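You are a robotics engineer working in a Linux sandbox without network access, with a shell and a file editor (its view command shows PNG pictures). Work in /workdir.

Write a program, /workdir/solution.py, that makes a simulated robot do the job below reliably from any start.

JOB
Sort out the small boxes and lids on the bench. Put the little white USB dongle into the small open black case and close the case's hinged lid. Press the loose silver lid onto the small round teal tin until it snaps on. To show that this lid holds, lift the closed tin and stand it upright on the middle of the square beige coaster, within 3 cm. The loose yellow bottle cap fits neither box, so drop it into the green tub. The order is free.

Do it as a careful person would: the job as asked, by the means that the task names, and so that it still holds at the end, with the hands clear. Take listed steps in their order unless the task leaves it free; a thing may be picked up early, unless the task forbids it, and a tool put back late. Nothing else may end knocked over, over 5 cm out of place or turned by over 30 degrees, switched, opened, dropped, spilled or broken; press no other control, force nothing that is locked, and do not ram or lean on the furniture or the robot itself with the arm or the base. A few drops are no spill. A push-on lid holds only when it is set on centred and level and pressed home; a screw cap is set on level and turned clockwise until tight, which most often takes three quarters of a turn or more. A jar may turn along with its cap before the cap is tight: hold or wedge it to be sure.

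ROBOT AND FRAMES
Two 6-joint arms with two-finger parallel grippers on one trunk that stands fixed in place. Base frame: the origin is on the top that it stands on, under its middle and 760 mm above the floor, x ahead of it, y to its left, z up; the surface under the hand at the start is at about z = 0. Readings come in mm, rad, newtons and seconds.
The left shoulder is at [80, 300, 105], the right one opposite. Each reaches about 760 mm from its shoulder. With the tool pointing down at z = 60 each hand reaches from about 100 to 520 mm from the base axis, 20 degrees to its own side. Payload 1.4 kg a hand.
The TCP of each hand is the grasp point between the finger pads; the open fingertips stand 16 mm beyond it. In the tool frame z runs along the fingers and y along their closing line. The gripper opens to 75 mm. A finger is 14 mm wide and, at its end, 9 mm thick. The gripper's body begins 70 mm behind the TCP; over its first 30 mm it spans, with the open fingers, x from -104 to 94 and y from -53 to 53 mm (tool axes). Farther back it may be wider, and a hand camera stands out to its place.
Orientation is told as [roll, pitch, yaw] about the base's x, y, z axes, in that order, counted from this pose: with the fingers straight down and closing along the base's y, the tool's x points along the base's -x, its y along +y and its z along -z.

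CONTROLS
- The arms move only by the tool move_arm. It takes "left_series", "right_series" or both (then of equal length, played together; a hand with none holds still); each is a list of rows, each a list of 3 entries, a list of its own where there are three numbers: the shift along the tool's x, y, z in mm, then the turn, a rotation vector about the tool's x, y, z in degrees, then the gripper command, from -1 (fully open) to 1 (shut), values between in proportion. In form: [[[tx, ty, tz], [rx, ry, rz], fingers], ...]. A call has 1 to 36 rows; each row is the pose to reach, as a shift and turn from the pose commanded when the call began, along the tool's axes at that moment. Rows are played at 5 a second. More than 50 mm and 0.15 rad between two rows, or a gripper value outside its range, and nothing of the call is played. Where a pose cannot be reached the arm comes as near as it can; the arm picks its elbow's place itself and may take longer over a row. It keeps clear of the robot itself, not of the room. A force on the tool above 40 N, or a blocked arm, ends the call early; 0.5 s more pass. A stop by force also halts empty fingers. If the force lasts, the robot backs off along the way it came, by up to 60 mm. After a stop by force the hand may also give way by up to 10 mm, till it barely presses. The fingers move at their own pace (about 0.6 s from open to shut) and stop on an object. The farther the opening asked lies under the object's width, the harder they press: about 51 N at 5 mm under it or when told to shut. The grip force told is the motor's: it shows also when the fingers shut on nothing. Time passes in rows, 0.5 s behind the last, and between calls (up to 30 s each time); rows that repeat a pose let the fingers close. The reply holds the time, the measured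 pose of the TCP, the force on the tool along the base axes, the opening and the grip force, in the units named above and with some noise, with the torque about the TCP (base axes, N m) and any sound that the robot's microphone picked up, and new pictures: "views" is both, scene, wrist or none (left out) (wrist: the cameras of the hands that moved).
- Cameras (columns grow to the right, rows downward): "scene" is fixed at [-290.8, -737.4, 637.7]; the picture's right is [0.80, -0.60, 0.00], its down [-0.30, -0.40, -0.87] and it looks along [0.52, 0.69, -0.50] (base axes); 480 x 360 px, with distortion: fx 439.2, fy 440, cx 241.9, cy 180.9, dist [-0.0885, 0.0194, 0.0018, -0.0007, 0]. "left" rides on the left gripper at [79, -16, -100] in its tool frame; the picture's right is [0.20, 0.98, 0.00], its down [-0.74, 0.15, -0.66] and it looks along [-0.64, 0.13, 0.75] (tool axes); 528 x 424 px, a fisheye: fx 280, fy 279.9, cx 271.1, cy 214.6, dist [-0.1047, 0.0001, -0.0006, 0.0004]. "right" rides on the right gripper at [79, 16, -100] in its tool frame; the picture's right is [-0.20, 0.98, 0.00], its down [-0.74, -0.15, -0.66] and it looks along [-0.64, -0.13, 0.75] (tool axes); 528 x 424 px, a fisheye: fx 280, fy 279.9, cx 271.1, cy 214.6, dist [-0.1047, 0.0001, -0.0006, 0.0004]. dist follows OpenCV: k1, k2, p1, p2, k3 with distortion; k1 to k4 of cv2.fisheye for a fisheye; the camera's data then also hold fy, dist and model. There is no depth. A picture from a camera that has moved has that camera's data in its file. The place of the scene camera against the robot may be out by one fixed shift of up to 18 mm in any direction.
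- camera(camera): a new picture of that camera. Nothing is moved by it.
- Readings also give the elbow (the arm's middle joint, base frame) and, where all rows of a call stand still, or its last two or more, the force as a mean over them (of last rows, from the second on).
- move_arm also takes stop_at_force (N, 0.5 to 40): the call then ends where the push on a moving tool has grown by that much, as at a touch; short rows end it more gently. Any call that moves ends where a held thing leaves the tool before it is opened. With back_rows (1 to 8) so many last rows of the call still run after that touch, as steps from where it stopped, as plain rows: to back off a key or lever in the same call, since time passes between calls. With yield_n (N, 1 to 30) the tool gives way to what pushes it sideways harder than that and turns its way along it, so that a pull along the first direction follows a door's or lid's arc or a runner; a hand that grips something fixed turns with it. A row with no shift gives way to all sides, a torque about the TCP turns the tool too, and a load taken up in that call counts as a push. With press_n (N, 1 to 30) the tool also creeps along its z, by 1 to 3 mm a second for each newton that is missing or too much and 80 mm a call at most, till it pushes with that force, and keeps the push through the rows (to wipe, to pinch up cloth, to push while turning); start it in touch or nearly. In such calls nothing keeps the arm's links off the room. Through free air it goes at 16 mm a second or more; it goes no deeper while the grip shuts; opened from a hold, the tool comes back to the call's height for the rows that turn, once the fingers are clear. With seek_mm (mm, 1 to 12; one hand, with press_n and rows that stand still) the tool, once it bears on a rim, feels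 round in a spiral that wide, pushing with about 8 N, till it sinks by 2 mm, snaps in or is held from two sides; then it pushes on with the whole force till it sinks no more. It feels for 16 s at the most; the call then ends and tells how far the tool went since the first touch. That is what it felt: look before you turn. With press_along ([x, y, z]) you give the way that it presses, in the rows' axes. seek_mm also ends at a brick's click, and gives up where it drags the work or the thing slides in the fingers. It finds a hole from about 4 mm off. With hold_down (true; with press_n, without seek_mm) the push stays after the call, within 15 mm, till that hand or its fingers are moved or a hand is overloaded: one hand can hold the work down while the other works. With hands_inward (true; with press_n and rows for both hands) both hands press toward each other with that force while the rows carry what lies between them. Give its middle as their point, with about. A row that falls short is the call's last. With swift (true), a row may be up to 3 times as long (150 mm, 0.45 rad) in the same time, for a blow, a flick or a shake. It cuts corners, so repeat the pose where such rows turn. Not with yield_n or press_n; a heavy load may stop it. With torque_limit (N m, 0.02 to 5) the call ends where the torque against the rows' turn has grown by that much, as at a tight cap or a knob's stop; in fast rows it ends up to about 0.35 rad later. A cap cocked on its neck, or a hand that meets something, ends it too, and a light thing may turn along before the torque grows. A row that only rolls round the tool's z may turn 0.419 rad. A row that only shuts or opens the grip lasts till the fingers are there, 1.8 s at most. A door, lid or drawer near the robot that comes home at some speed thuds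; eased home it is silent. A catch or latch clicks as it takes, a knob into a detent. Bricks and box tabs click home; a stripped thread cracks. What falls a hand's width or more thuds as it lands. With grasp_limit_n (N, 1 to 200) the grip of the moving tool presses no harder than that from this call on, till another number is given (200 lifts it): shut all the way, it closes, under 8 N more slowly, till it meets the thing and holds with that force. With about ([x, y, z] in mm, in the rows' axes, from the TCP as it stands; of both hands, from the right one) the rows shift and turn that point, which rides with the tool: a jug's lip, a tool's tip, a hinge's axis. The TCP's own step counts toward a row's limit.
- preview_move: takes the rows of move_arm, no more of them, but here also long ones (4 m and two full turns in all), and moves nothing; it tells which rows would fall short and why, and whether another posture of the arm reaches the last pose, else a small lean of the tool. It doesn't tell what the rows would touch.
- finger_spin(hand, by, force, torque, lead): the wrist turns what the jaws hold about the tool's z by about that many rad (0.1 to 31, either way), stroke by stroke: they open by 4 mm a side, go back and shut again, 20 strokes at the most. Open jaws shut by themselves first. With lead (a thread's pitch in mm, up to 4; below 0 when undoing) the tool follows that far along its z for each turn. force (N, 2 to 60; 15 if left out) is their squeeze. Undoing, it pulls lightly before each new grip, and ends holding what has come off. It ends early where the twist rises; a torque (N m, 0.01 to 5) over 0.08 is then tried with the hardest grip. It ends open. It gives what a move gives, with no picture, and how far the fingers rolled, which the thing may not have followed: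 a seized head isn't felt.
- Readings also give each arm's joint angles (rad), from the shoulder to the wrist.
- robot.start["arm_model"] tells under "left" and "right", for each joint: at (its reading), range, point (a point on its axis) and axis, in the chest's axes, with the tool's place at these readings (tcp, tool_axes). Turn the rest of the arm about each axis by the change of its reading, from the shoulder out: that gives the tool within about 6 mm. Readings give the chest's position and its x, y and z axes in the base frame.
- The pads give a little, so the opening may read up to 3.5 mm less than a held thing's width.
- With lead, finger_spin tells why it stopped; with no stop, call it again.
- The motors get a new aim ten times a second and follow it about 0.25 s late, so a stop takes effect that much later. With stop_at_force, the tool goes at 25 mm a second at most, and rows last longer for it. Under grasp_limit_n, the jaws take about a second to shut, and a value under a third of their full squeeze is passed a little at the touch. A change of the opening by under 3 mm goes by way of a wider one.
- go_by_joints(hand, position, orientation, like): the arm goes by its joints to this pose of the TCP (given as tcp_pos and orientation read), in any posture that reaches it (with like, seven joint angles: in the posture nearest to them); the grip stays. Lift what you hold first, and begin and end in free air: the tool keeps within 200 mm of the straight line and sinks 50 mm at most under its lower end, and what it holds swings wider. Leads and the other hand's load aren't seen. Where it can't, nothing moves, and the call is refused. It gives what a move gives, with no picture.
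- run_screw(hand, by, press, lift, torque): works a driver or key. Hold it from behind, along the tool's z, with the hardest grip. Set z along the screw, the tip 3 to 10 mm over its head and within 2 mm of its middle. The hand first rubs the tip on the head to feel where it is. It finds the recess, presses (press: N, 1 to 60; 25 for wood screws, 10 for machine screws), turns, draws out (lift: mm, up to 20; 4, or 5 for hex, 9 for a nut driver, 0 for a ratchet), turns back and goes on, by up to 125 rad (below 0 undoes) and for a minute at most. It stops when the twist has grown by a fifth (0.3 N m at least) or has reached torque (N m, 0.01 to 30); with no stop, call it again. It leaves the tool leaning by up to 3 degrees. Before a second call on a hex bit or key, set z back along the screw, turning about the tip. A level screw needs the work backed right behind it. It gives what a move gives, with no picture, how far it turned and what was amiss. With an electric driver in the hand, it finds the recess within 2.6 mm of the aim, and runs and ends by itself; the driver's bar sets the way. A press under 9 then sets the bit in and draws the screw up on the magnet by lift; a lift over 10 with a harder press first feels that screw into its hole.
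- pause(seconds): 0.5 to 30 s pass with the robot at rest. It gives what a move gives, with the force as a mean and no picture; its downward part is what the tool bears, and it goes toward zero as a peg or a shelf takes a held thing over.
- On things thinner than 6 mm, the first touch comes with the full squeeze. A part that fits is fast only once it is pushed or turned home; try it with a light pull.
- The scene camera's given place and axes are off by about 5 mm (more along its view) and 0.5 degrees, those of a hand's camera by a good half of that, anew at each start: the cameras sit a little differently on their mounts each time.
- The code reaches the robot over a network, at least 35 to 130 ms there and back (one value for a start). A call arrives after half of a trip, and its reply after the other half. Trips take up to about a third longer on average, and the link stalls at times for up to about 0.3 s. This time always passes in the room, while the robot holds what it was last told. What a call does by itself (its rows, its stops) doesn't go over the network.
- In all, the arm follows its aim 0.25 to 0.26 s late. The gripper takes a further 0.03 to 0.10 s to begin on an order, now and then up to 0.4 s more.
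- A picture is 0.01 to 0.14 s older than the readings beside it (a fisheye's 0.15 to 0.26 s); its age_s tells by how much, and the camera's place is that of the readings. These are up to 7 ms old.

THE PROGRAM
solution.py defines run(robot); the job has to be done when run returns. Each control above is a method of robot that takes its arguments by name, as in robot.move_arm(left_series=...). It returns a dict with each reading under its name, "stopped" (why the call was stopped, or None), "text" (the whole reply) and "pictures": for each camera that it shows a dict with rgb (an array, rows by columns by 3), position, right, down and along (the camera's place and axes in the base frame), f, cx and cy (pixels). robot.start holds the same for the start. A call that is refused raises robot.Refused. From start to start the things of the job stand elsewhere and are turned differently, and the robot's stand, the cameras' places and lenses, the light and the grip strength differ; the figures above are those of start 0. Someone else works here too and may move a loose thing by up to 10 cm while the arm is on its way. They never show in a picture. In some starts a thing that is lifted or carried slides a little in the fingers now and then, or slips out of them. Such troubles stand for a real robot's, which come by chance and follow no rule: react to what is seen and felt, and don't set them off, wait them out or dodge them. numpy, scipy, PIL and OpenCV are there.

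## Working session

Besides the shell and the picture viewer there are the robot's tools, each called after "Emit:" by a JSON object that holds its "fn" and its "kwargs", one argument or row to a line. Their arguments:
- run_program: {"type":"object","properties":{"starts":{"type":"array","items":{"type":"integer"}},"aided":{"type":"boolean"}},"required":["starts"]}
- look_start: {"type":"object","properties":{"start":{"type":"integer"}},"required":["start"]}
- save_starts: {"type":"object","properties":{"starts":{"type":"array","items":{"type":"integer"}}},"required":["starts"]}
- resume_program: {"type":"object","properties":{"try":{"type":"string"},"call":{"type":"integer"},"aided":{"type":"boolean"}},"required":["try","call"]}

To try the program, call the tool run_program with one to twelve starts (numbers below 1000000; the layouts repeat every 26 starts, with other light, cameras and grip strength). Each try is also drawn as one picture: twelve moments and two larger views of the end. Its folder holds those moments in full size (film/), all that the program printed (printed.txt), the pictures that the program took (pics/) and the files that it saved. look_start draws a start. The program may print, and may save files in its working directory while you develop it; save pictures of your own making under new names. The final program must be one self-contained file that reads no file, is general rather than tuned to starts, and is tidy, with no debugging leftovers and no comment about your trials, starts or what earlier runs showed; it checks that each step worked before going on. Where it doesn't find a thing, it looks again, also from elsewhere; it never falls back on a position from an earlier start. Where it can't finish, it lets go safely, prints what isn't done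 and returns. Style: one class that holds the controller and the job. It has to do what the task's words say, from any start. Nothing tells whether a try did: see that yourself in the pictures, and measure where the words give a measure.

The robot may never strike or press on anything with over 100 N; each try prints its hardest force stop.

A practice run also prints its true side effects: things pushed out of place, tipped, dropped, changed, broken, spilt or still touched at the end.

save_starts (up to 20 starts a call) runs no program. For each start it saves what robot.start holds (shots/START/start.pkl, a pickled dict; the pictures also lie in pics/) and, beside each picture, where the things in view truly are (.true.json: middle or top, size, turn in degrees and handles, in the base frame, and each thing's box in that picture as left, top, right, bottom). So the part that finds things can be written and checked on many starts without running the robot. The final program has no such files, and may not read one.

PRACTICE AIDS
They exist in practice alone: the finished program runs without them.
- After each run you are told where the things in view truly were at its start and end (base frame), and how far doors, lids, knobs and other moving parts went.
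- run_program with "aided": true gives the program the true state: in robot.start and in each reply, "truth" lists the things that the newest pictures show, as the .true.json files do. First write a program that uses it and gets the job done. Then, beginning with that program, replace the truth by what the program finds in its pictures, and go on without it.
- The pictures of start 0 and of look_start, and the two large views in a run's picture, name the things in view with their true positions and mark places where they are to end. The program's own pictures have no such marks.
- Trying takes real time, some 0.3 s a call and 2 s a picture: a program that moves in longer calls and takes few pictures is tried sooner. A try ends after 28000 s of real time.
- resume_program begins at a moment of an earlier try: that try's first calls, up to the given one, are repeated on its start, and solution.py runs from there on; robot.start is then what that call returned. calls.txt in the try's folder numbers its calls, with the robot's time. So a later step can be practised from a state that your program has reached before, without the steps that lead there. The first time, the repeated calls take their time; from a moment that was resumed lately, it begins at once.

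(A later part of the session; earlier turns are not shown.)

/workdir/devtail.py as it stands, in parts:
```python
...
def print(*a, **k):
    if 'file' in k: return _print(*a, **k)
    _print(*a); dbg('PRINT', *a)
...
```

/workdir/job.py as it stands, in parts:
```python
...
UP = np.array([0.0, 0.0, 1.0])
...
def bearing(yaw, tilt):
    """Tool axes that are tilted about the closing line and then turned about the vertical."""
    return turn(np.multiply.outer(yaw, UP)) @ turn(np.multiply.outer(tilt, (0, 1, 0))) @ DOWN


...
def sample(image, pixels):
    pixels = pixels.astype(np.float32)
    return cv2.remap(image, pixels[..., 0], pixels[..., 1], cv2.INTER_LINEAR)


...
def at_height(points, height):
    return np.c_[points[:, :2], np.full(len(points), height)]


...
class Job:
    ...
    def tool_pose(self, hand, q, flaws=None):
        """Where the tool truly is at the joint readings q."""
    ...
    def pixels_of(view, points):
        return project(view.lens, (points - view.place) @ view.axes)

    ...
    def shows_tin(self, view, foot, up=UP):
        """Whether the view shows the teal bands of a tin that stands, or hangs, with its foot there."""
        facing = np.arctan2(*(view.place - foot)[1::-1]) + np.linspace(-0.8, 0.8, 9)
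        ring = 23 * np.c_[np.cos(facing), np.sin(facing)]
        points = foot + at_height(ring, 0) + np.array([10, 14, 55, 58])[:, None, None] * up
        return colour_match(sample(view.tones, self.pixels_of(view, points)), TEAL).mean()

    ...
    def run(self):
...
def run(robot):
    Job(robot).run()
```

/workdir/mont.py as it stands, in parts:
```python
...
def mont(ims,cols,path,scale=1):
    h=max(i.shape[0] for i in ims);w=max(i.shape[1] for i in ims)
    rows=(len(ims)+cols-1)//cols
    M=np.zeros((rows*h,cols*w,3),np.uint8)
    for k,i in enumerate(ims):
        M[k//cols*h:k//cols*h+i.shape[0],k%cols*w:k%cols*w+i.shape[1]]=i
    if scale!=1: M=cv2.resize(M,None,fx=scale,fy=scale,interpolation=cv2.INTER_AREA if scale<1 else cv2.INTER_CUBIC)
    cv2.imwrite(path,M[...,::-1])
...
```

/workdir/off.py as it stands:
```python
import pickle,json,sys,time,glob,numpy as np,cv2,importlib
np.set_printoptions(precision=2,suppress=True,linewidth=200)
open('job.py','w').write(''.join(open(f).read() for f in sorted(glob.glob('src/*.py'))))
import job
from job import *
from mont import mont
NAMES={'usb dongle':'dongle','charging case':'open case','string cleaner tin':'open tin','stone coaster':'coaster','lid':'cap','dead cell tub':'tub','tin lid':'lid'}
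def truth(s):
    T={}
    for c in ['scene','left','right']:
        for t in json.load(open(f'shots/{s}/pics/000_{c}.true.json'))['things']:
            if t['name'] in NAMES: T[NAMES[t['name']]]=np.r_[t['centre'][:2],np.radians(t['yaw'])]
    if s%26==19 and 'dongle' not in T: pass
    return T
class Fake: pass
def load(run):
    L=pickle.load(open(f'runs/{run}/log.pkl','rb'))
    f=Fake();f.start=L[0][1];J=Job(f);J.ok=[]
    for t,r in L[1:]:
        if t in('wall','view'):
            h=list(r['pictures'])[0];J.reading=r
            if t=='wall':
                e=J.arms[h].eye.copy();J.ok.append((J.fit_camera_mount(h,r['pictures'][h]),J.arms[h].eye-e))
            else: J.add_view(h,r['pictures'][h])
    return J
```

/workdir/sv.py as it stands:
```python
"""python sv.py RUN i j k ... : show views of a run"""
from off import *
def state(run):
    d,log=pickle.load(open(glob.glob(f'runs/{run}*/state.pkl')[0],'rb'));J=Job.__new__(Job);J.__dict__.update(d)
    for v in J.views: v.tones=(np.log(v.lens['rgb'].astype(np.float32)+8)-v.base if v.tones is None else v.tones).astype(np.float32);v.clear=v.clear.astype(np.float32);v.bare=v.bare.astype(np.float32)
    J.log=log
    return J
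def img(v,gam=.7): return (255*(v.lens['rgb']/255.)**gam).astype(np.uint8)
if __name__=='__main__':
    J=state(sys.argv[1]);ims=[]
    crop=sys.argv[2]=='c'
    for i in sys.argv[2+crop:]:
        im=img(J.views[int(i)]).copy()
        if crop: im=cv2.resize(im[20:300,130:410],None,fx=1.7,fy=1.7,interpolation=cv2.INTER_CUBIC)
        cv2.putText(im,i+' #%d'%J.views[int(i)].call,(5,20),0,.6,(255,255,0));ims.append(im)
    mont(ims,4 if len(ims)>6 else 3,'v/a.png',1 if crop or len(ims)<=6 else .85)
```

Emit:
{"fn": "run_program", "kwargs": {
  "starts": [64,65,66,67,68,69,70,71]
}}

```text
start 64: the program ran to its end; ended at 404 s after 145 calls; force stops 0; side effects: none; picture: runs/028_start64/film.png
truly, at the start (base frame, mm): usb dongle middle [186.0, -4.0, 4.0], turned 16.0 degrees; charging case middle [346.0, 144.0, 15.0], turned 146.0 degrees; charging case lid middle [324.0, 111.0, 58.0], turned to 100.0 degrees (shut 0.0, open 100.0); string cleaner tin middle [106.0, -122.0, 39.0], turned -73.0 degrees; stone coaster middle [380.0, -112.0, 6.0], turned -57.0 degrees; lid middle [250.0, -310.0, 7.0], turned 0.0 degrees; dead cell tub middle [337.0, -423.0, 35.0], turned -14.0 degrees; tin lid middle [350.0, -230.0, 6.0], turned 0.0 degrees; headphones middle [270.0, 430.0, 37.0], turned 80.0 degrees; pen pot middle [380.0, 590.0, 49.0], turned 0.0 degrees; marker pen middle [50.0, 530.0, 9.0], turned 70.0 degrees
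truly, at the end (base frame, mm): charging case middle [346.0, 144.0, 15.0], turned 146.0 degrees; charging case lid middle [346.0, 144.0, 36.0], turned to -0.0 degrees (shut 0.0, open 100.0); string cleaner tin middle [380.0, -113.0, 50.0], turned -10.0 degrees; stone coaster middle [380.0, -112.0, 6.0], turned -57.0 degrees; lid middle [358.0, -332.0, 11.0], turned 165.0 degrees; dead cell tub middle [354.0, -327.0, 35.0], turned -13.0 degrees; headphones middle [270.0, 430.0, 37.0], turned 80.0 degrees; pen pot middle [380.0, 590.0, 49.0], turned 0.0 degrees; tin lid middle [380.0, -113.0, 87.0], turned 10.0 degrees; marker pen middle [50.0, 530.0, 9.0], turned 70.0 degrees; tumbler middle [150.0, 750.0, 46.0], turned 0.0 degrees
truly, parts that move: charging case lid turns from 0 (shut) to 100 (open) degrees: 100 at the start, -0 to 100 on the way, -0 at the end

start 65: the program ran to its end; ended at 378 s after 143 calls; force stops 0; side effects: none; picture: runs/028_start65/film.png
truly, at the start (base frame, mm): usb dongle middle [157.0, 110.0, 4.0], turned 32.0 degrees; charging case middle [313.0, 160.0, 15.0], turned -34.0 degrees; charging case lid middle [335.0, 193.0, 58.0], turned to 100.0 degrees (shut 0.0, open 100.0); string cleaner tin middle [116.0, 27.0, 39.0], turned 131.0 degrees; stone coaster middle [360.0, -10.0, 6.0], turned 143.0 degrees; lid middle [250.0, -210.0, 7.0], turned 0.0 degrees; dead cell tub middle [323.0, -392.0, 35.0], turned -5.0 degrees; tin lid middle [350.0, -130.0, 6.0], turned 0.0 degrees; headphones middle [270.0, 530.0, 37.0], turned 80.0 degrees; pen pot middle [380.0, 690.0, 49.0], turned 0.0 degrees
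truly, at the end (base frame, mm): charging case middle [313.0, 160.0, 15.0], turned -35.0 degrees; charging case lid middle [313.0, 160.0, 36.0], turned to -0.0 degrees (shut 0.0, open 100.0); string cleaner tin middle [358.0, -10.0, 50.0], turned 19.0 degrees; stone coaster middle [360.0, -10.0, 6.0], turned 143.0 degrees; lid middle [322.0, -393.0, 11.0], turned -60.0 degrees; dead cell tub middle [323.0, -392.0, 35.0], turned -5.0 degrees; headphones middle [270.0, 530.0, 37.0], turned 80.0 degrees; pen pot middle [380.0, 690.0, 49.0], turned 0.0 degrees; marker pen middle [50.0, 630.0, 9.0], turned 70.0 degrees; tin lid middle [358.0, -10.0, 87.0], turned -89.0 degrees
truly, parts that move: charging case lid turns from 0 (shut) to 100 (open) degrees: 100 at the start, -0 to 100 on the way, -0 at the end

start 66: the program ran to its end; ended at 384 s after 146 calls; force stops 0; side effects: none; picture: runs/028_start66/film.png
truly, at the start (base frame, mm): usb dongle middle [218.0, 193.0, 4.0], turned -67.0 degrees; charging case middle [356.0, 222.0, 15.0], turned 138.0 degrees; charging case lid middle [330.0, 192.0, 58.0], turned to 100.0 degrees (shut 0.0, open 100.0); string cleaner tin middle [145.0, 24.0, 39.0], turned -138.0 degrees; stone coaster middle [315.0, 63.0, 6.0], turned 177.0 degrees; lid middle [250.0, -260.0, 7.0], turned 0.0 degrees; dead cell tub middle [287.0, -416.0, 35.0], turned 72.0 degrees; tin lid middle [350.0, -180.0, 6.0], turned 0.0 degrees; headphones middle [270.0, 480.0, 37.0], turned 80.0 degrees; pen pot middle [380.0, 640.0, 49.0], turned 0.0 degrees
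truly, at the end (base frame, mm): charging case middle [356.0, 222.0, 15.0], turned 138.0 degrees; charging case lid middle [356.0, 222.0, 36.0], turned to -0.0 degrees (shut 0.0, open 100.0); string cleaner tin middle [312.0, 61.0, 50.0], turned 174.0 degrees; stone coaster middle [315.0, 63.0, 6.0], turned 177.0 degrees; lid middle [285.0, -417.0, 11.0], turned -30.0 degrees; dead cell tub middle [287.0, -416.0, 35.0], turned 72.0 degrees; headphones middle [270.0, 480.0, 37.0], turned 80.0 degrees; pen pot middle [380.0, 640.0, 49.0], turned 0.0 degrees; tin lid middle [312.0, 61.0, 87.0], turned -60.0 degrees; marker pen middle [50.0, 580.0, 9.0], turned 70.0 degrees
truly, parts that move: charging case lid turns from 0 (shut) to 100 (open) degrees: 100 at the start, -0 to 100 on the way, -0 at the end

start 67: the program ran to its end; ended at 573 s after 199 calls; force stops 0; side effects: none; picture: runs/028_start67/film.png
truly, at the start (base frame, mm): usb dongle middle [251.0, 21.0, 4.0], turned -155.0 degrees; charging case middle [397.0, 127.0, 15.0], turned -172.0 degrees; charging case lid middle [402.0, 88.0, 58.0], turned to 100.0 degrees (shut 0.0, open 100.0); string cleaner tin middle [178.0, -81.0, 39.0], turned 3.0 degrees; stone coaster middle [371.0, -117.0, 6.0], turned 72.0 degrees; lid middle [250.0, -310.0, 7.0], turned 0.0 degrees; dead cell tub middle [291.0, -478.0, 35.0], turned 80.0 degrees; tin lid middle [350.0, -230.0, 6.0], turned 0.0 degrees; headphones middle [270.0, 430.0, 37.0], turned 80.0 degrees; pen pot middle [380.0, 590.0, 49.0], turned 0.0 degrees; marker pen middle [50.0, 530.0, 9.0], turned 70.0 degrees
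truly, at the end (base frame, mm): charging case middle [401.0, 130.0, 15.0], turned -172.0 degrees; charging case lid middle [401.0, 130.0, 36.0], turned to -0.0 degrees (shut 0.0, open 100.0); string cleaner tin middle [371.0, -115.0, 50.0], turned 33.0 degrees; stone coaster middle [371.0, -117.0, 6.0], turned 72.0 degrees; lid middle [298.0, -486.0, 11.0], turned -105.0 degrees; dead cell tub middle [291.0, -478.0, 35.0], turned 80.0 degrees; headphones middle [270.0, 430.0, 37.0], turned 80.0 degrees; pen pot middle [380.0, 590.0, 49.0], turned 0.0 degrees; tin lid middle [371.0, -115.0, 87.0], turned 14.0 degrees; marker pen middle [50.0, 530.0, 9.0], turned 70.0 degrees; tumbler middle [150.0, 750.0, 46.0], turned 0.0 degrees
truly, parts that move: charging case lid turns from 0 (shut) to 100 (open) degrees: 100 at the start, -0 to 100 on the way, -0 at the end
Setback: no hand gets at the open case

start 68: the program ran to its end; ended at 543 s after 198 calls; force stops 0; side effects: none; picture: runs/028_start68/film.png
truly, at the start (base frame, mm): usb dongle middle [190.0, 32.0, 4.0], turned -103.0 degrees; charging case middle [426.0, 182.0, 15.0], turned -33.0 degrees; charging case lid middle [448.0, 215.0, 58.0], turned to 100.0 degrees (shut 0.0, open 100.0); string cleaner tin middle [200.0, -114.0, 39.0], turned 93.0 degrees; stone coaster middle [240.0, 112.0, 6.0], turned -91.0 degrees; lid middle [250.0, -210.0, 7.0], turned 0.0 degrees; dead cell tub middle [255.0, -317.0, 35.0], turned -126.0 degrees; tin lid middle [350.0, -130.0, 6.0], turned 0.0 degrees; headphones middle [270.0, 530.0, 37.0], turned 80.0 degrees; pen pot middle [380.0, 690.0, 49.0], turned 0.0 degrees
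truly, at the end (base frame, mm): charging case middle [431.0, 173.0, 15.0], turned -34.0 degrees; charging case lid middle [431.0, 173.0, 36.0], turned to -0.0 degrees (shut 0.0, open 100.0); string cleaner tin middle [239.0, 111.0, 50.0], turned 51.0 degrees; stone coaster middle [240.0, 112.0, 6.0], turned -91.0 degrees; lid middle [252.0, -318.0, 11.0], turned -75.0 degrees; dead cell tub middle [255.0, -317.0, 35.0], turned -126.0 degrees; headphones middle [270.0, 530.0, 37.0], turned 80.0 degrees; tin lid middle [239.0, 111.0, 87.0], turned -75.0 degrees; pen pot middle [380.0, 690.0, 49.0], turned 0.0 degrees
truly, parts that move: charging case lid turns from 0 (shut) to 100 (open) degrees: 100 at the start, -0 to 100 on the way, -0 at the end
Setback: no hand gets at the coaster

start 69: the program ran to its end; ended at 391 s after 149 calls; force stops 0; side effects: none; picture: runs/028_start69/film.png
truly, at the start (base frame, mm): charging case middle [431.0, 217.0, 15.0], turned 75.0 degrees; charging case lid middle [393.0, 227.0, 58.0], turned to 100.0 degrees (shut 0.0, open 100.0); string cleaner tin middle [143.0, -150.0, 39.0], turned -53.0 degrees; stone coaster middle [304.0, -9.0, 6.0], turned -61.0 degrees; lid middle [250.0, -210.0, 7.0], turned 0.0 degrees; dead cell tub middle [355.0, -323.0, 35.0], turned 15.0 degrees; tin lid middle [350.0, -130.0, 6.0], turned 0.0 degrees; headphones middle [270.0, 530.0, 37.0], turned 80.0 degrees; pen pot middle [380.0, 690.0, 49.0], turned 0.0 degrees
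truly, at the end (base frame, mm): charging case middle [431.0, 216.0, 15.0], turned 75.0 degrees; charging case lid middle [431.0, 216.0, 36.0], turned to -0.0 degrees (shut 0.0, open 100.0); stone coaster middle [304.0, -9.0, 6.0], turned -61.0 degrees; lid middle [357.0, -326.0, 11.0], turned -120.0 degrees; dead cell tub middle [355.0, -323.0, 35.0], turned 15.0 degrees; headphones middle [270.0, 530.0, 37.0], turned 80.0 degrees; pen pot middle [380.0, 690.0, 49.0], turned 0.0 degrees; marker pen middle [50.0, 630.0, 9.0], turned 70.0 degrees
truly, parts that move: charging case lid turns from 0 (shut) to 100 (open) degrees: 100 at the start, -0 to 100 on the way, -0 at the end

start 70: the program ran to its end; ended at 395 s after 153 calls; force stops 0; side effects: none; picture: runs/028_start70/film.png
truly, at the start (base frame, mm): usb dongle middle [262.0, 167.0, 4.0], turned 68.0 degrees; charging case middle [304.0, 321.0, 15.0], turned -109.0 degrees; charging case lid middle [341.0, 308.0, 58.0], turned to 100.0 degrees (shut 0.0, open 100.0); string cleaner tin middle [107.0, -91.0, 39.0], turned 123.0 degrees; stone coaster middle [362.0, 67.0, 6.0], turned -66.0 degrees; lid middle [250.0, -210.0, 7.0], turned 0.0 degrees; dead cell tub middle [287.0, -382.0, 35.0], turned 165.0 degrees; tin lid middle [350.0, -130.0, 6.0], turned 0.0 degrees; headphones middle [270.0, 530.0, 37.0], turned 80.0 degrees; pen pot middle [380.0, 690.0, 49.0], turned 0.0 degrees
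truly, at the end (base frame, mm): charging case middle [304.0, 321.0, 15.0], turned -109.0 degrees; charging case lid middle [304.0, 321.0, 36.0], turned to -0.0 degrees (shut 0.0, open 100.0); string cleaner tin middle [360.0, 64.0, 50.0], turned 5.0 degrees; stone coaster middle [362.0, 67.0, 6.0], turned -66.0 degrees; lid middle [288.0, -384.0, 11.0], turned -45.0 degrees; dead cell tub middle [287.0, -382.0, 35.0], turned 165.0 degrees; headphones middle [270.0, 530.0, 37.0], turned 80.0 degrees; tin lid middle [360.0, 64.0, 87.0], turned -135.0 degrees; marker pen middle [50.0, 630.0, 9.0], turned 70.0 degrees
truly, parts that move: charging case lid turns from 0 (shut) to 100 (open) degrees: 100 at the start, -0 to 100 on the way, -0 at the end

start 71: the program ran to its end; ended at 389 s after 151 calls; force stops 0; side effects: none; picture: runs/028_start71/film.png
truly, at the start (base frame, mm): usb dongle middle [243.0, 48.0, 4.0], turned 139.0 degrees; charging case middle [270.0, 207.0, 15.0], turned 135.0 degrees; charging case lid middle [242.0, 179.0, 58.0], turned to 100.0 degrees (shut 0.0, open 100.0); string cleaner tin middle [175.0, -170.0, 39.0], turned -63.0 degrees; stone coaster middle [376.0, -41.0, 6.0], turned -117.0 degrees; lid middle [250.0, -310.0, 7.0], turned 0.0 degrees; dead cell tub middle [375.0, -353.0, 35.0], turned 144.0 degrees; tin lid middle [350.0, -230.0, 6.0], turned 0.0 degrees; headphones middle [270.0, 430.0, 37.0], turned 80.0 degrees; pen pot middle [380.0, 590.0, 49.0], turned 0.0 degrees; marker pen middle [50.0, 530.0, 9.0], turned 70.0 degrees
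truly, at the end (base frame, mm): charging case middle [270.0, 207.0, 15.0], turned 135.0 degrees; charging case lid middle [270.0, 207.0, 36.0], turned to -0.0 degrees (shut 0.0, open 100.0); string cleaner tin middle [374.0, -42.0, 50.0], turned 30.0 degrees; stone coaster middle [376.0, -41.0, 6.0], turned -118.0 degrees; lid middle [373.0, -359.0, 11.0], turned -144.0 degrees; dead cell tub middle [375.0, -353.0, 35.0], turned 144.0 degrees; headphones middle [270.0, 430.0, 37.0], turned 80.0 degrees; pen pot middle [380.0, 590.0, 49.0], turned 0.0 degrees; marker pen middle [50.0, 530.0, 9.0], turned 70.0 degrees; tin lid middle [374.0, -42.0, 87.0], turned 14.0 degrees; tumbler middle [150.0, 750.0, 46.0], turned 0.0 degrees
truly, parts that move: charging case lid turns from 0 (shut) to 100 (open) degrees: 100 at the start, -0 to 100 on the way, -0 at the end
```

```bash
cd /workdir; python brief.py 028 | cut -c1-800
```

```text
028_start64 [coaste.97 tub.91 openca.77 shutca.50 openti.80 closed.76 lid.98 cap.97 dongle.81] WEAK9 tub:r.74 F cap:r12.97 tub:r.66 T60.4 tub:r.78 T case:l.84 F dongle:l.92 case:l.78 T20.0 case:l.83 T case:l.82 thud@95:close_case lid:r.75 (3.9,23.5,0.0) tin:r.91 S0.85 T71.0 snap@123:press_till_snap/11N tin:r.98 (1.9,75.7,0.0) S0.79 coaster:r.74 T11.3 tin:r.74
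028_start65 [coaste.96 tub.96 openca.73 shutca.57 openti.63 closed.38 lid.96 cap.95 dongle.84] tub:r.85 F cap:r.93 tub:r.70 T60.2 tub:r.81 T case:l.83 F dongle:l.78 case:l.75 T19.5 case:l.83 T case:l.83 F10@95:close_case<see_to_case lid:r.98 (2.,18.6,0.0) tin:r.92 S1.00 T70.6 snap@119:press_till_snap/10N tin:r-12.97 (15.8,74.9,-12.0) S1.00 coaster:r-12.74 T10.9 WEAK16 tin:r-24.88
028_start66 [coaste.97 tub.96 openca.69 shutca.39 openti.64 closed.48 lid.98 cap.94 dongle.87] tub:r.77 F cap:r.94 tub:r.70 T60.5 tub:r.77 T case:l.85 F dongle:l.89 case:l.85 T21.1 case:l.83 T case:l.78 F10@98:close_case<see_to_case lid:r.98 (2.,17.4,0.0) tin:r.94 S0.96 T70.7 snap@122:press_till_snap/9N tin:l.96 (1.6,76.2,0.0) S0.53 (7.6,77.9,-4.3) coaster:l-4.74 T10.1 tin:l.85
028_start67 [coaste.97 tub.93 openca.77 shutca.53 openti.82 closed.58 lid.98 cap.93 dongle.77] tub:r.77 F cap:r.92 tub:r.65 T61.7 tub:r.75 T case:l.77 F dongle:r.90 
   !! Setback: no hand gets at the open case
   T-0.2 [coaste.97 tub.92 openca.74 shutca.49 openti.85 closed.63 lid.98 cap.86 dongle.85] lid:r.98 (2.1,16.,0.0) tin:r.95 S1.00 T70.9 snap@129:press_till_snap/12N tin:r.98 (2.7,76.,0.0) S0.90 coaster:r.76 T10.9 tin:r.74 case:l.81 F dongle:l-36.70 case:l.82 T26.6 case:l.81 T WEAK19 case:l-36.74 thud@190:close_case
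028_start68 [coaste.95 tub.94 openca.77 shutca.50 openti.87 closed.65 lid.97 cap.86 dongle.78] tub:r.80 F cap:r.93 tub:r.69 T59.3 tub:r.81 T case:l.69 F dongle:l.91 case:l.69 T21.2 case:l.77 T WEAK0 case:l-36.90 thud@93:close_case lid:r.98 (1.1,16.4,0.6) tin:r.95 S0.99 T70.6 snap@126:press_till_snap/12N tin:r.98 (1.7,74.6,0.0) S0.99 (6.7,76.4,-4.3) 
   !! Setback: no hand gets at the coaster
   T-0.4 [coaste.95 tub.95 openca.44 shutca.86 openti.70 closed.97 lid.41 cap.87 dongle.53] tin:l.98 (2.5,76.5,0.0) S1.00 coaster:l.74 T10.3 tin:l.81
028_start69 [coaste.96 tub.93 openca.65 shutca.51 openti.90 closed.65 lid.96 cap.92 dongle.84] tub:r.80 F cap:r.93 tub:r.70 T60.0 tub:r.78 T case:l.81 F dongle:l-12.89 case:l.80 T21.4 case:l.77 T case:l12.84 lid:r.97 (2.4,17.3,0.0) tin:r.91 S0.96 T69.9 snap@126:press_till_snap/10N tin:r.97 (0.9,76.3,0.0) S0.93 coaster:r.74 T12.1 tin:r.79
028_start70 [coaste.98 tub.90 openca.68 shutca.44 openti.84 closed.65 lid.97 cap.93 dongle.86] tub:r.79 F cap:r.93 tub:r.73 T61.9 tub:r.76 T case:l.77 F dongle:l.87 case:l.70 T25.7 case:l.79 T case:l.75 thud@96:close_case F10@99:close_case<see_to_case lid:r.98 (1.4,17.,0.0) tin:r.94 S1.00 T70.2 snap@126:press_till_snap/13N tin:l.97 (3.,75.,0.0) S1.00 (9.5,75.9,-5.3) coaster:l-5.76 T15.9 tin:l.81
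028_start71 [coaste.97 tub.88 openca.70 shutca.44 openti.90 closed.60 lid.97 cap.94 dongle.84] tub:r.76 F cap:r.93 tub:r.64 T61.1 tub:r.72 T case:l.81 F dongle:l.91 case:l.63 T21.7 case:l.79 T case:l.69 thud@97:close_case F9@99:close_case<see_to_case F9@100:close_case<see_to_case F13@101:close_case<see_to_case lid:r.98 (1.5,16.1,0.0) tin:r.96 S0.96 T69.9 snap@127:press_till_snap/14N tin:r.98 (1.9,75.5,0.0) S0.92 coaster:r.74 T12.1 tin:r.87
```

View /workdir/runs/028_start69/film.png

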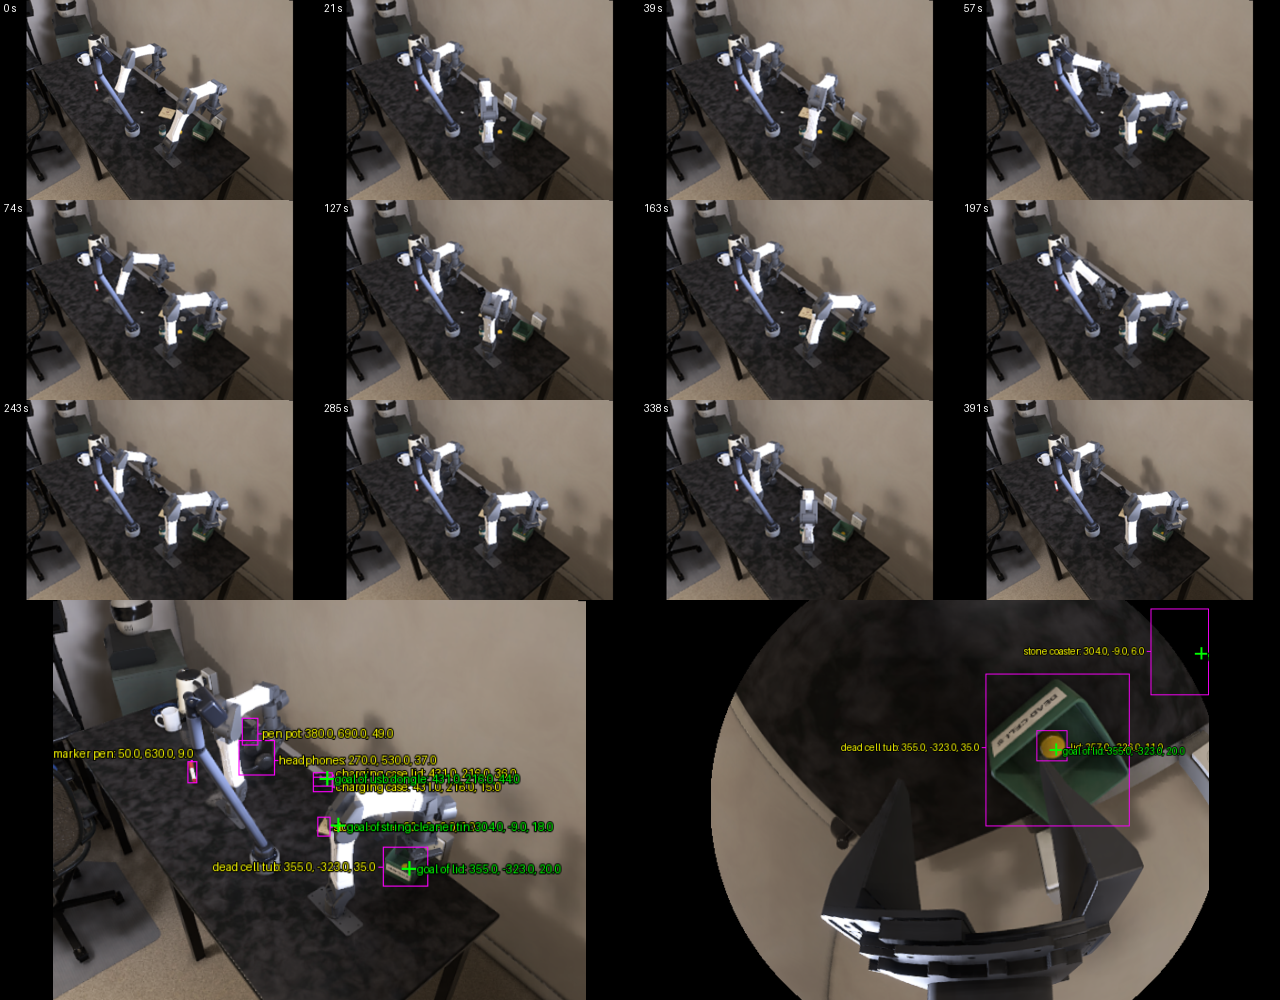

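```bash
cd /workdir && grep -B14 'PRINT' runs/028_start67/debug.txt | cut -c1-170; echo; grep -B16 'PRINT' runs/028_start68/debug.txt | cut -c1-170; echo; tail -32 runs/028_start70/debug.txt | head -24 | cut -c1-190; grep 'close_case' runs/028_start70/debug.txt | cut -c1-170
```

```text
      * approach open case: left yaw -145 tilt 0 merit 2.86 room 17.0 end [399.1 111.9 105. ] 18.1s
      * shows_inside dongle False 0.0s
 60 t188 l travel<park n28  tcp [271.  375.4 158.4] z [0.7 0.1] F [1.9 0.8 1.2] gap 49.8  
 61 t192 r travel<hover n17  tcp [247.6  15.   71.7] z [-0.1 -0.1] F [0.9 0.6 1. ] gap 50.2  
 62 t194 r set_fingers<approach n6  tcp [248.6  15.2  71.6] z [-0.1 -0.1] F [-1.2 -2.5 -1.1] gap 34.0  
 63 t196 r look<approach n2 {'views': 'wrist'} tcp [248.3  14.8  71.2] z [-0.1 -0.2] F [0.1 1.6 0.7] gap 34.0  
      * look view 19 matches 191 play [-0.03, 0.02, 0.01, -0.0, 0.1, -0.05] 4.8s
      * search dongle 1v (8, 12) -> [249.   14.5   0. ] yaw -158 score 0.90 0.0s
      * approach dongle: right yaw 22 tilt 0 merit 2.81 room 8.5 end [249.   14.5   6.5] 33.5s
 64 t202 r move<pick_up n7  tcp [251.9  15.1  36.2] z [-0.1 -0.2] F [-0.4  0.3  0.6] gap 34.0  
 65 t204 r move<settle n6  tcp [250.8  15.7  17.6] z [0.1 0.1] F [-0.2 -0.7  1.1] gap 34.0  
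 66 t206 r set_fingers<pick_up n6  tcp [250.5  15.5  16.6] z [ 0. -0.] F [-0.2 -1.5  2. ] gap 12.5  
 67 t208 r move<pick_up n7  tcp [251.9  15.7  41.7] z [0.1 0. ] F [-0.7  0.4 -2. ] gap 12.5  
      * pick_up dongle foot [ 1.8 -0.  16.6] tilt 0.0 gap 12.5 53.3s
PRINT Setback: no hand gets at the open case

132 t356 r move<pick_up n5  tcp [ 196.7 -106.7  109.4] z [ 0.  -0.2] F [-0.3  1.7  1.2] gap 68.0  
133 t358 r move<settle n8  tcp [ 196.2 -106.1   77.4] z [ 0.1 -0.1] F [0. 0. 1.] gap 68.0  
134 t359 r move<settle n4  tcp [ 196.2 -106.1   77.4] z [ 0.1 -0.1] F [-0.3 -0.6  1.3] gap 68.0  
135 t360 r move<settle n4  tcp [ 196.7 -106.2   75.7] z [ 0.1 -0.1] F [ 0.3 -0.6  0.8] gap 68.0  
136 t362 r set_fingers<pick_up n6  tcp [ 196.5 -106.5   74.6] z [0.2 0. ] F [-0.5  0.3 -0.9] gap 47.1  
137 t364 r move<pick_up n7  tcp [ 197.6 -105.1  101.6] z [0.3 0.1] F [ 0.3 -0.1 -1.7] gap 47.1  
      * pick_up closed tin foot [ 1.7  0.  74.6] tilt 0.0 gap 47.1 25.2s
138 t366 r look<stand_tin n2 {'views': 'wrist'} tcp [ 197.6 -105.1  101.6] z [0.3 0.1] F [ 0.2 -0.1 -1.6] gap 47.1  
      * measure_lid 0.00 foot [ 1.7  0.  74.6] tilt 0.0 0.5s
      * look view 28 matches 355 play [0.08, 0.09, -0.04, -0.05, 0.1, -0.03] 5.3s
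      * shows_tin 0.99 0.0s
139 t372 r travel<hover n17  tcp [230.5 110.8 116.8] z [0.5 0.1] F [1.  0.  0.3] gap 47.1  
140 t373 r look<approach n2 {'views': 'wrist'} tcp [230.5 110.8 116.8] z [0.5 0.1] F [1.3 0.3 0.1] gap 47.1  
      * measure_lid 0.00 foot [ 6.7  0.  76.4] tilt -4.3 0.4s
      * look view 29 matches 162 play [-0.07, -0.02, 0.11, 0.22, 0.07, -0.03] 4.1s
      * search coaster 1v (8, 12) -> [228.7 113.9   0. ] yaw 0 score 0.74 0.1s
PRINT Setback: no hand gets at the coaster

135 t351 l move<settle n8  tcp [109.8 -84.7  75.5] z [0.4 0.1] F [-0.7  0.5  1.4] gap 68.1  
136 t352 l move<settle n4  tcp [111.8 -83.8  74.4] z [0.2 0.3] F [ 1. -3.  0.] gap 68.1  
137 t354 l move<settle n4  tcp [111.8 -83.8  74.4] z [0.2 0.3] F [ 0.1 -1.7 -0.3] gap 68.1  
138 t355 l move<settle n4  tcp [111.5 -82.9  75.2] z [0.2 0.2] F [ 0.5 -3.4  0.7] gap 68.1  
139 t357 l set_fingers<pick_up n6  tcp [111.2 -81.7  75. ] z [-0.   0.2] F [ 1.3 -2.9  1. ] gap 46.9  
140 t359 l move<pick_up n7  tcp [112.  -84.2 105.5] z [ 0.1 -0.3] F [-1.5  2.1 -2. ] gap 46.9  
      * pick_up closed tin foot [ 3. -0. 75.] tilt 0.0 gap 46.9 35.4s
141 t360 l look<stand_tin n2 {'views': 'wrist'} tcp [112.  -84.2 105.5] z [ 0.1 -0.3] F [-1.2  1.8 -2.1] gap 46.9  
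      * measure_lid 0.00 foot [ 3. -0. 75.] tilt 0.0 1.0s
      * look view 28 matches 226 play [0.06, 0.02, 0.02, -0.0, 0.09, -0.06] 4.9s
      * shows_tin 1.00 0.0s
142 t367 l travel<hover n21  tcp [355.4  61.7 113.8] z [-0.1 -0.3] F [-2.9  4.3 -1.3] gap 46.9  
143 t368 l look<approach n2 {'views': 'wrist'} tcp [355.4  61.7 113.8] z [-0.1 -0.3] F [-2.9  3.2 -2. ] gap 46.9  
      * measure_lid 0.00 foot [ 9.5  0.  75.9] tilt -5.3 1.0s
      * look view 29 matches 128 play [0.03, 0.0, 0.01, 0.05, -0.08, 0.07] 4.7s
      * search coaster 1v (8, 12) -> [357.1  67.8   0. ] yaw 24 score 0.76 0.2s
      * approach coaster: left yaw -90 tilt -5 merit 3.08 room 26.9 end [357.1  67.8  11. ] 17.9s
144 t371 l move<stand_down n5  tcp [356.9  67.2  95.4] z [-0.4 -4.8] F [ 0.7 -0.4 -2.1] gap 46.9  
145 t373 l touch_down<stand_down n8 {'stop_at_force': 6} tcp [357.   67.2  92.3] z [-0.2 -4.9] F [ 3.3 -2.3 -0.1] gap 46.9 stopped in row 4 (left hand): the force on the tool changed by as m
      * touch_down 15.9 2.4s
146 t375 l set_fingers<stand_down n6  tcp [357.7  66.2  93.8] z [-0.1 -5. ] F [-2.3  1.8 -0.3] gap 68.0  
147 t377 l move<stand_down n7  tcp [357.3  65.5 129.2] z [-0.1 -5.4] F [-3.2  2.1 -2.4] gap 68.0  
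148 t383 l travel<hover n28  tcp [370.  116.2 132.6] z [-0.1 -0.2] F [ 2.9 -1.5  0.9] gap 68.0  
149 t385 l set_fingers<approach n6  tcp [370.  116.2 132. ] z [-0.3 -0.2] F [ 0.3  0.5 -1.5] gap 49.7  
 84 t237 l move<close_case n7  tcp [368.5 298.6  82.6] z [ 0.1 -0. ] F [ 0.  -0.4  0.4] gap 0.0  
 85 t242 l move<close_case n21  tcp [291.4 326.5  65.4] z [-0.3 -0. ] F [ 3.4 -0.3  1. ] gap 0.0  
 87 t245 l close_case<see_to_case n5  tcp [290.7 325.3  65.4] z [-0.   0.1] F [ 0.6 -0.5  0.7] gap 0.0  
 88 t246 l close_case<see_to_case n5  tcp [290.8 326.1  64.9] z [0.  0.1] F [ 0.4 -0.9  0.2] gap 0.0  
 89 t248 l close_case<see_to_case n6  tcp [291.  325.6  63.2] z [-0.1  0.1] F [ 0.2 -0.5  1.1] gap 0.0  
 90 t250 l close_case<see_to_case n5  tcp [290.1 325.5  61.8] z [-0.2  0.1] F [ 2.1 -0.1  0.2] gap 0.0  
 91 t252 l close_case<see_to_case n6  tcp [290.6 326.6  61.2] z [-0.1  0.1] F [ 0.  -0.5  0.1] gap 0.0  
 92 t253 l close_case<see_to_case n5  tcp [290.2 325.6  60.3] z [-0.1  0.1] F [1.5 0.8 0.6] gap 0.0  
 93 t255 l close_case<see_to_case n6  tcp [290.5 325.6  59.3] z [-0.1  0.1] F [1.2 0.8 1.3] gap 0.0  
 94 t257 l close_case<see_to_case n5  tcp [289.8 325.6  58.6] z [-0.1  0.1] F [-2.8 -0.5 -0.1] gap 0.0  
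 95 t258 l close_case<see_to_case n6  tcp [289.9 325.6  57.1] z [-0.3  0.1] F [-1.5 -0.2 -0.1] gap 0.0  
 96 t260 l close_case<see_to_case n6  tcp [290.3 325.6  56.8] z [-0.1  0.1] F [-1.9  0.1 -0.9] gap 0.0  {'heard': 'thud'}
 97 t262 l close_case<see_to_case n6  tcp [290.  326.1  55.8] z [-0.1  0.1] F [ 2.5 -0.2  4.7] gap 0.0  
 98 t264 l close_case<see_to_case n6  tcp [290.3 325.6  55.8] z [-0.1  0.1] F [-0.7  0.4  5.9] gap 0.0  
 99 t266 l close_case<see_to_case n7  tcp [289.6 326.   55.4] z [-0.2  0.1] F [ 2.4 -0.8  9.3] gap 0.0  
100 t268 l move<close_case n8  tcp [290.8 325.  104.8] z [-0.1  0.1] F [ 0.9  0.2 -1.1] gap 0.0  
101 t269 l look<close_case n2 {'views': 'wrist'} tcp [290.8 325.  104.8] z [-0.1  0.1] F [ 0.   0.4 -1. ] gap 0.0  
```

```bash
cd /workdir && python - <<'E'
from sv import *
ims=[]
for run,names in(('028_start64',('lid',)),('028_start66',('closed tin',)),('028_start68',('closed tin',)),('028_start70',('closed tin',))):
    J=state(run);vs=[i for i,v in enumerate(J.views) if v.held and v.held.name in names][:2]
    if names==('lid',): vs=[vs[0]-1,vs[0]]
    for i in vs:
        v=J.views[i];im=cv2.resize(img(v)[40:320,130:410],None,fx=1.4,fy=1.4,interpolation=cv2.INTER_CUBIC)
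        cv2.putText(im,run[-2:]+' #%d'%v.call,(5,20),0,.6,(255,255,0));ims.append(im)
mont(ims,4,'v/a.png',1)
E
```

```text
(no output)
```

View /workdir/v/a.png

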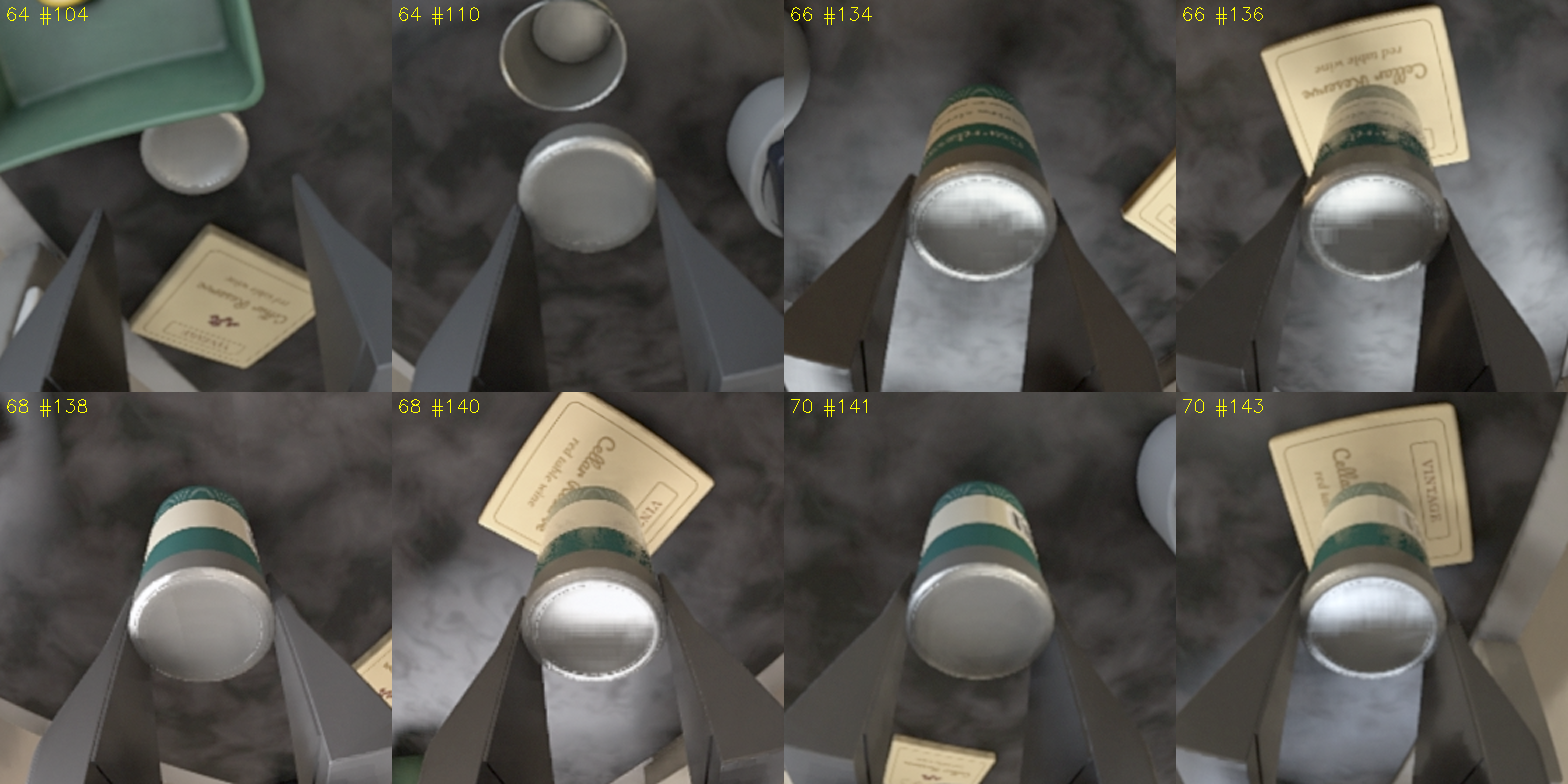

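```bash
cd /workdir && cat > t18.py <<'E'
from sv import *
def feat(J,view,foot,up=UP):
    facing=np.arctan2(*(view.place-foot)[1::-1])+np.linspace(-.8,.8,9);ring=23*np.c_[np.cos(facing),np.sin(facing)]
    z=np.arange(-20,90,4);pts=foot+at_height(ring,0)+z[:,None,None]*up
    t=sample(view.tones,J.pixels_of(view,pts));return np.median(t[...,0]-t[...,1],1)
print(' '*22,np.arange(-20,90,4))
for d in sorted(glob.glob('runs/028_*')+glob.glob('runs/014_*')):
    J=state(d[5:]);v=[v for v in J.views if v.held and v.held.name=='closed tin'][0]
    place,axes=J.tool_pose(v.hand,v.q+v.play);f=place+axes@v.held.foot;up=axes@bearing(0,v.held.tilt)[2]
    print(d[5:],'%.2f %.2f %.2f'%(J.shows_tin(v,f,up),J.shows_tin(v,f+28*UP,up),J.shows_tin(v,f+20*UP,up)),(feat(J,v,f,up)*10).round().astype(int))
E
python t18.py
```

```text
                       [-20 -16 -12  -8  -4   0   4   8  12  16  20  24  28  32  36  40  44  48  52  56  60  64  68  72  76  80  84  88]
014_start52 0.88 0.00 0.00 [ 0  0  0  0  0 -2 -4 -4 -5 -4 -2  0  0  0  0  0  0  0 -5 -3 -3 -6 -1  0  0  0  0  0]
014_start53 1.00 0.00 0.00 [ 0  0  0  0  0 -2 -4 -4 -4 -4 -3  0  0  0  0  0  0  0 -3 -7 -7 -7 -4  0  0  0  0 -1]
014_start54 0.90 0.00 0.00 [ 0  0  0  0  0 -2 -4 -4 -5 -4 -2  0  0  0  0  0  0  0 -4 -5 -5 -6 -1  0  0  0  0  0]
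014_start55 1.00 0.00 0.00 [ 0  0  0  0  0 -2 -4 -5 -5 -5 -4 -1  0  0  0 -1  0 -1 -4 -7 -7 -7 -4 -1 -1 -1  0  0]
028_start64 0.78 0.00 0.00 [ 0  0  0  0 -1 -3 -4 -3 -3 -2  0  1  1  1  1  1  1  0 -5 -2 -4 -5  0  1  1  0  0  0]
028_start65 1.00 0.00 0.00 [ 0  0  0  0  0 -1 -5 -5 -4 -5 -4  0  0  0  0  0  0  0 -6 -7 -7 -7 -6 -1 -1 -1  0  0]
028_start66 0.52 0.00 0.00 [ 0  0  0  0 -1 -2 -3 -3 -3 -1  1  1  1  1  1  1  1 -1 -4 -2 -4 -4  1  1  1  0  0 -1]
028_start67 0.90 0.00 0.00 [ 0 -1  0  0 -1 -1 -2 -5 -5 -5 -5 -5  0  0  0  0  0  0  0 -5 -6 -5 -7 -2 -1 -1  0  0]
028_start68 0.99 0.00 0.00 [ 0  0  0  0  0 -1 -3 -4 -4 -4 -4  0  0  0  0  0  0  0 -5 -6 -6 -6 -3  0  0  0  0  0]
028_start69 0.92 0.00 0.00 [ 0  0  0  0  0 -2 -4 -4 -4 -4 -1  0  0  1  0  0  1  0 -6 -4 -5 -6 -1  0  0  0  0  0]
028_start70 1.00 0.00 0.00 [-1 -1 -1  0 -1 -3 -4 -5 -5 -4 -3  0  0  0  0  0  0  0 -2 -7 -7 -7 -4  0  0  0  0  0]
028_start71 0.92 0.00 0.00 [ 0  0  0  0  0 -3 -4 -4 -4 -3 -2  0  0  0  0  0  1  0 -5 -6 -5 -6 -1  0  0  0  0  0]
```

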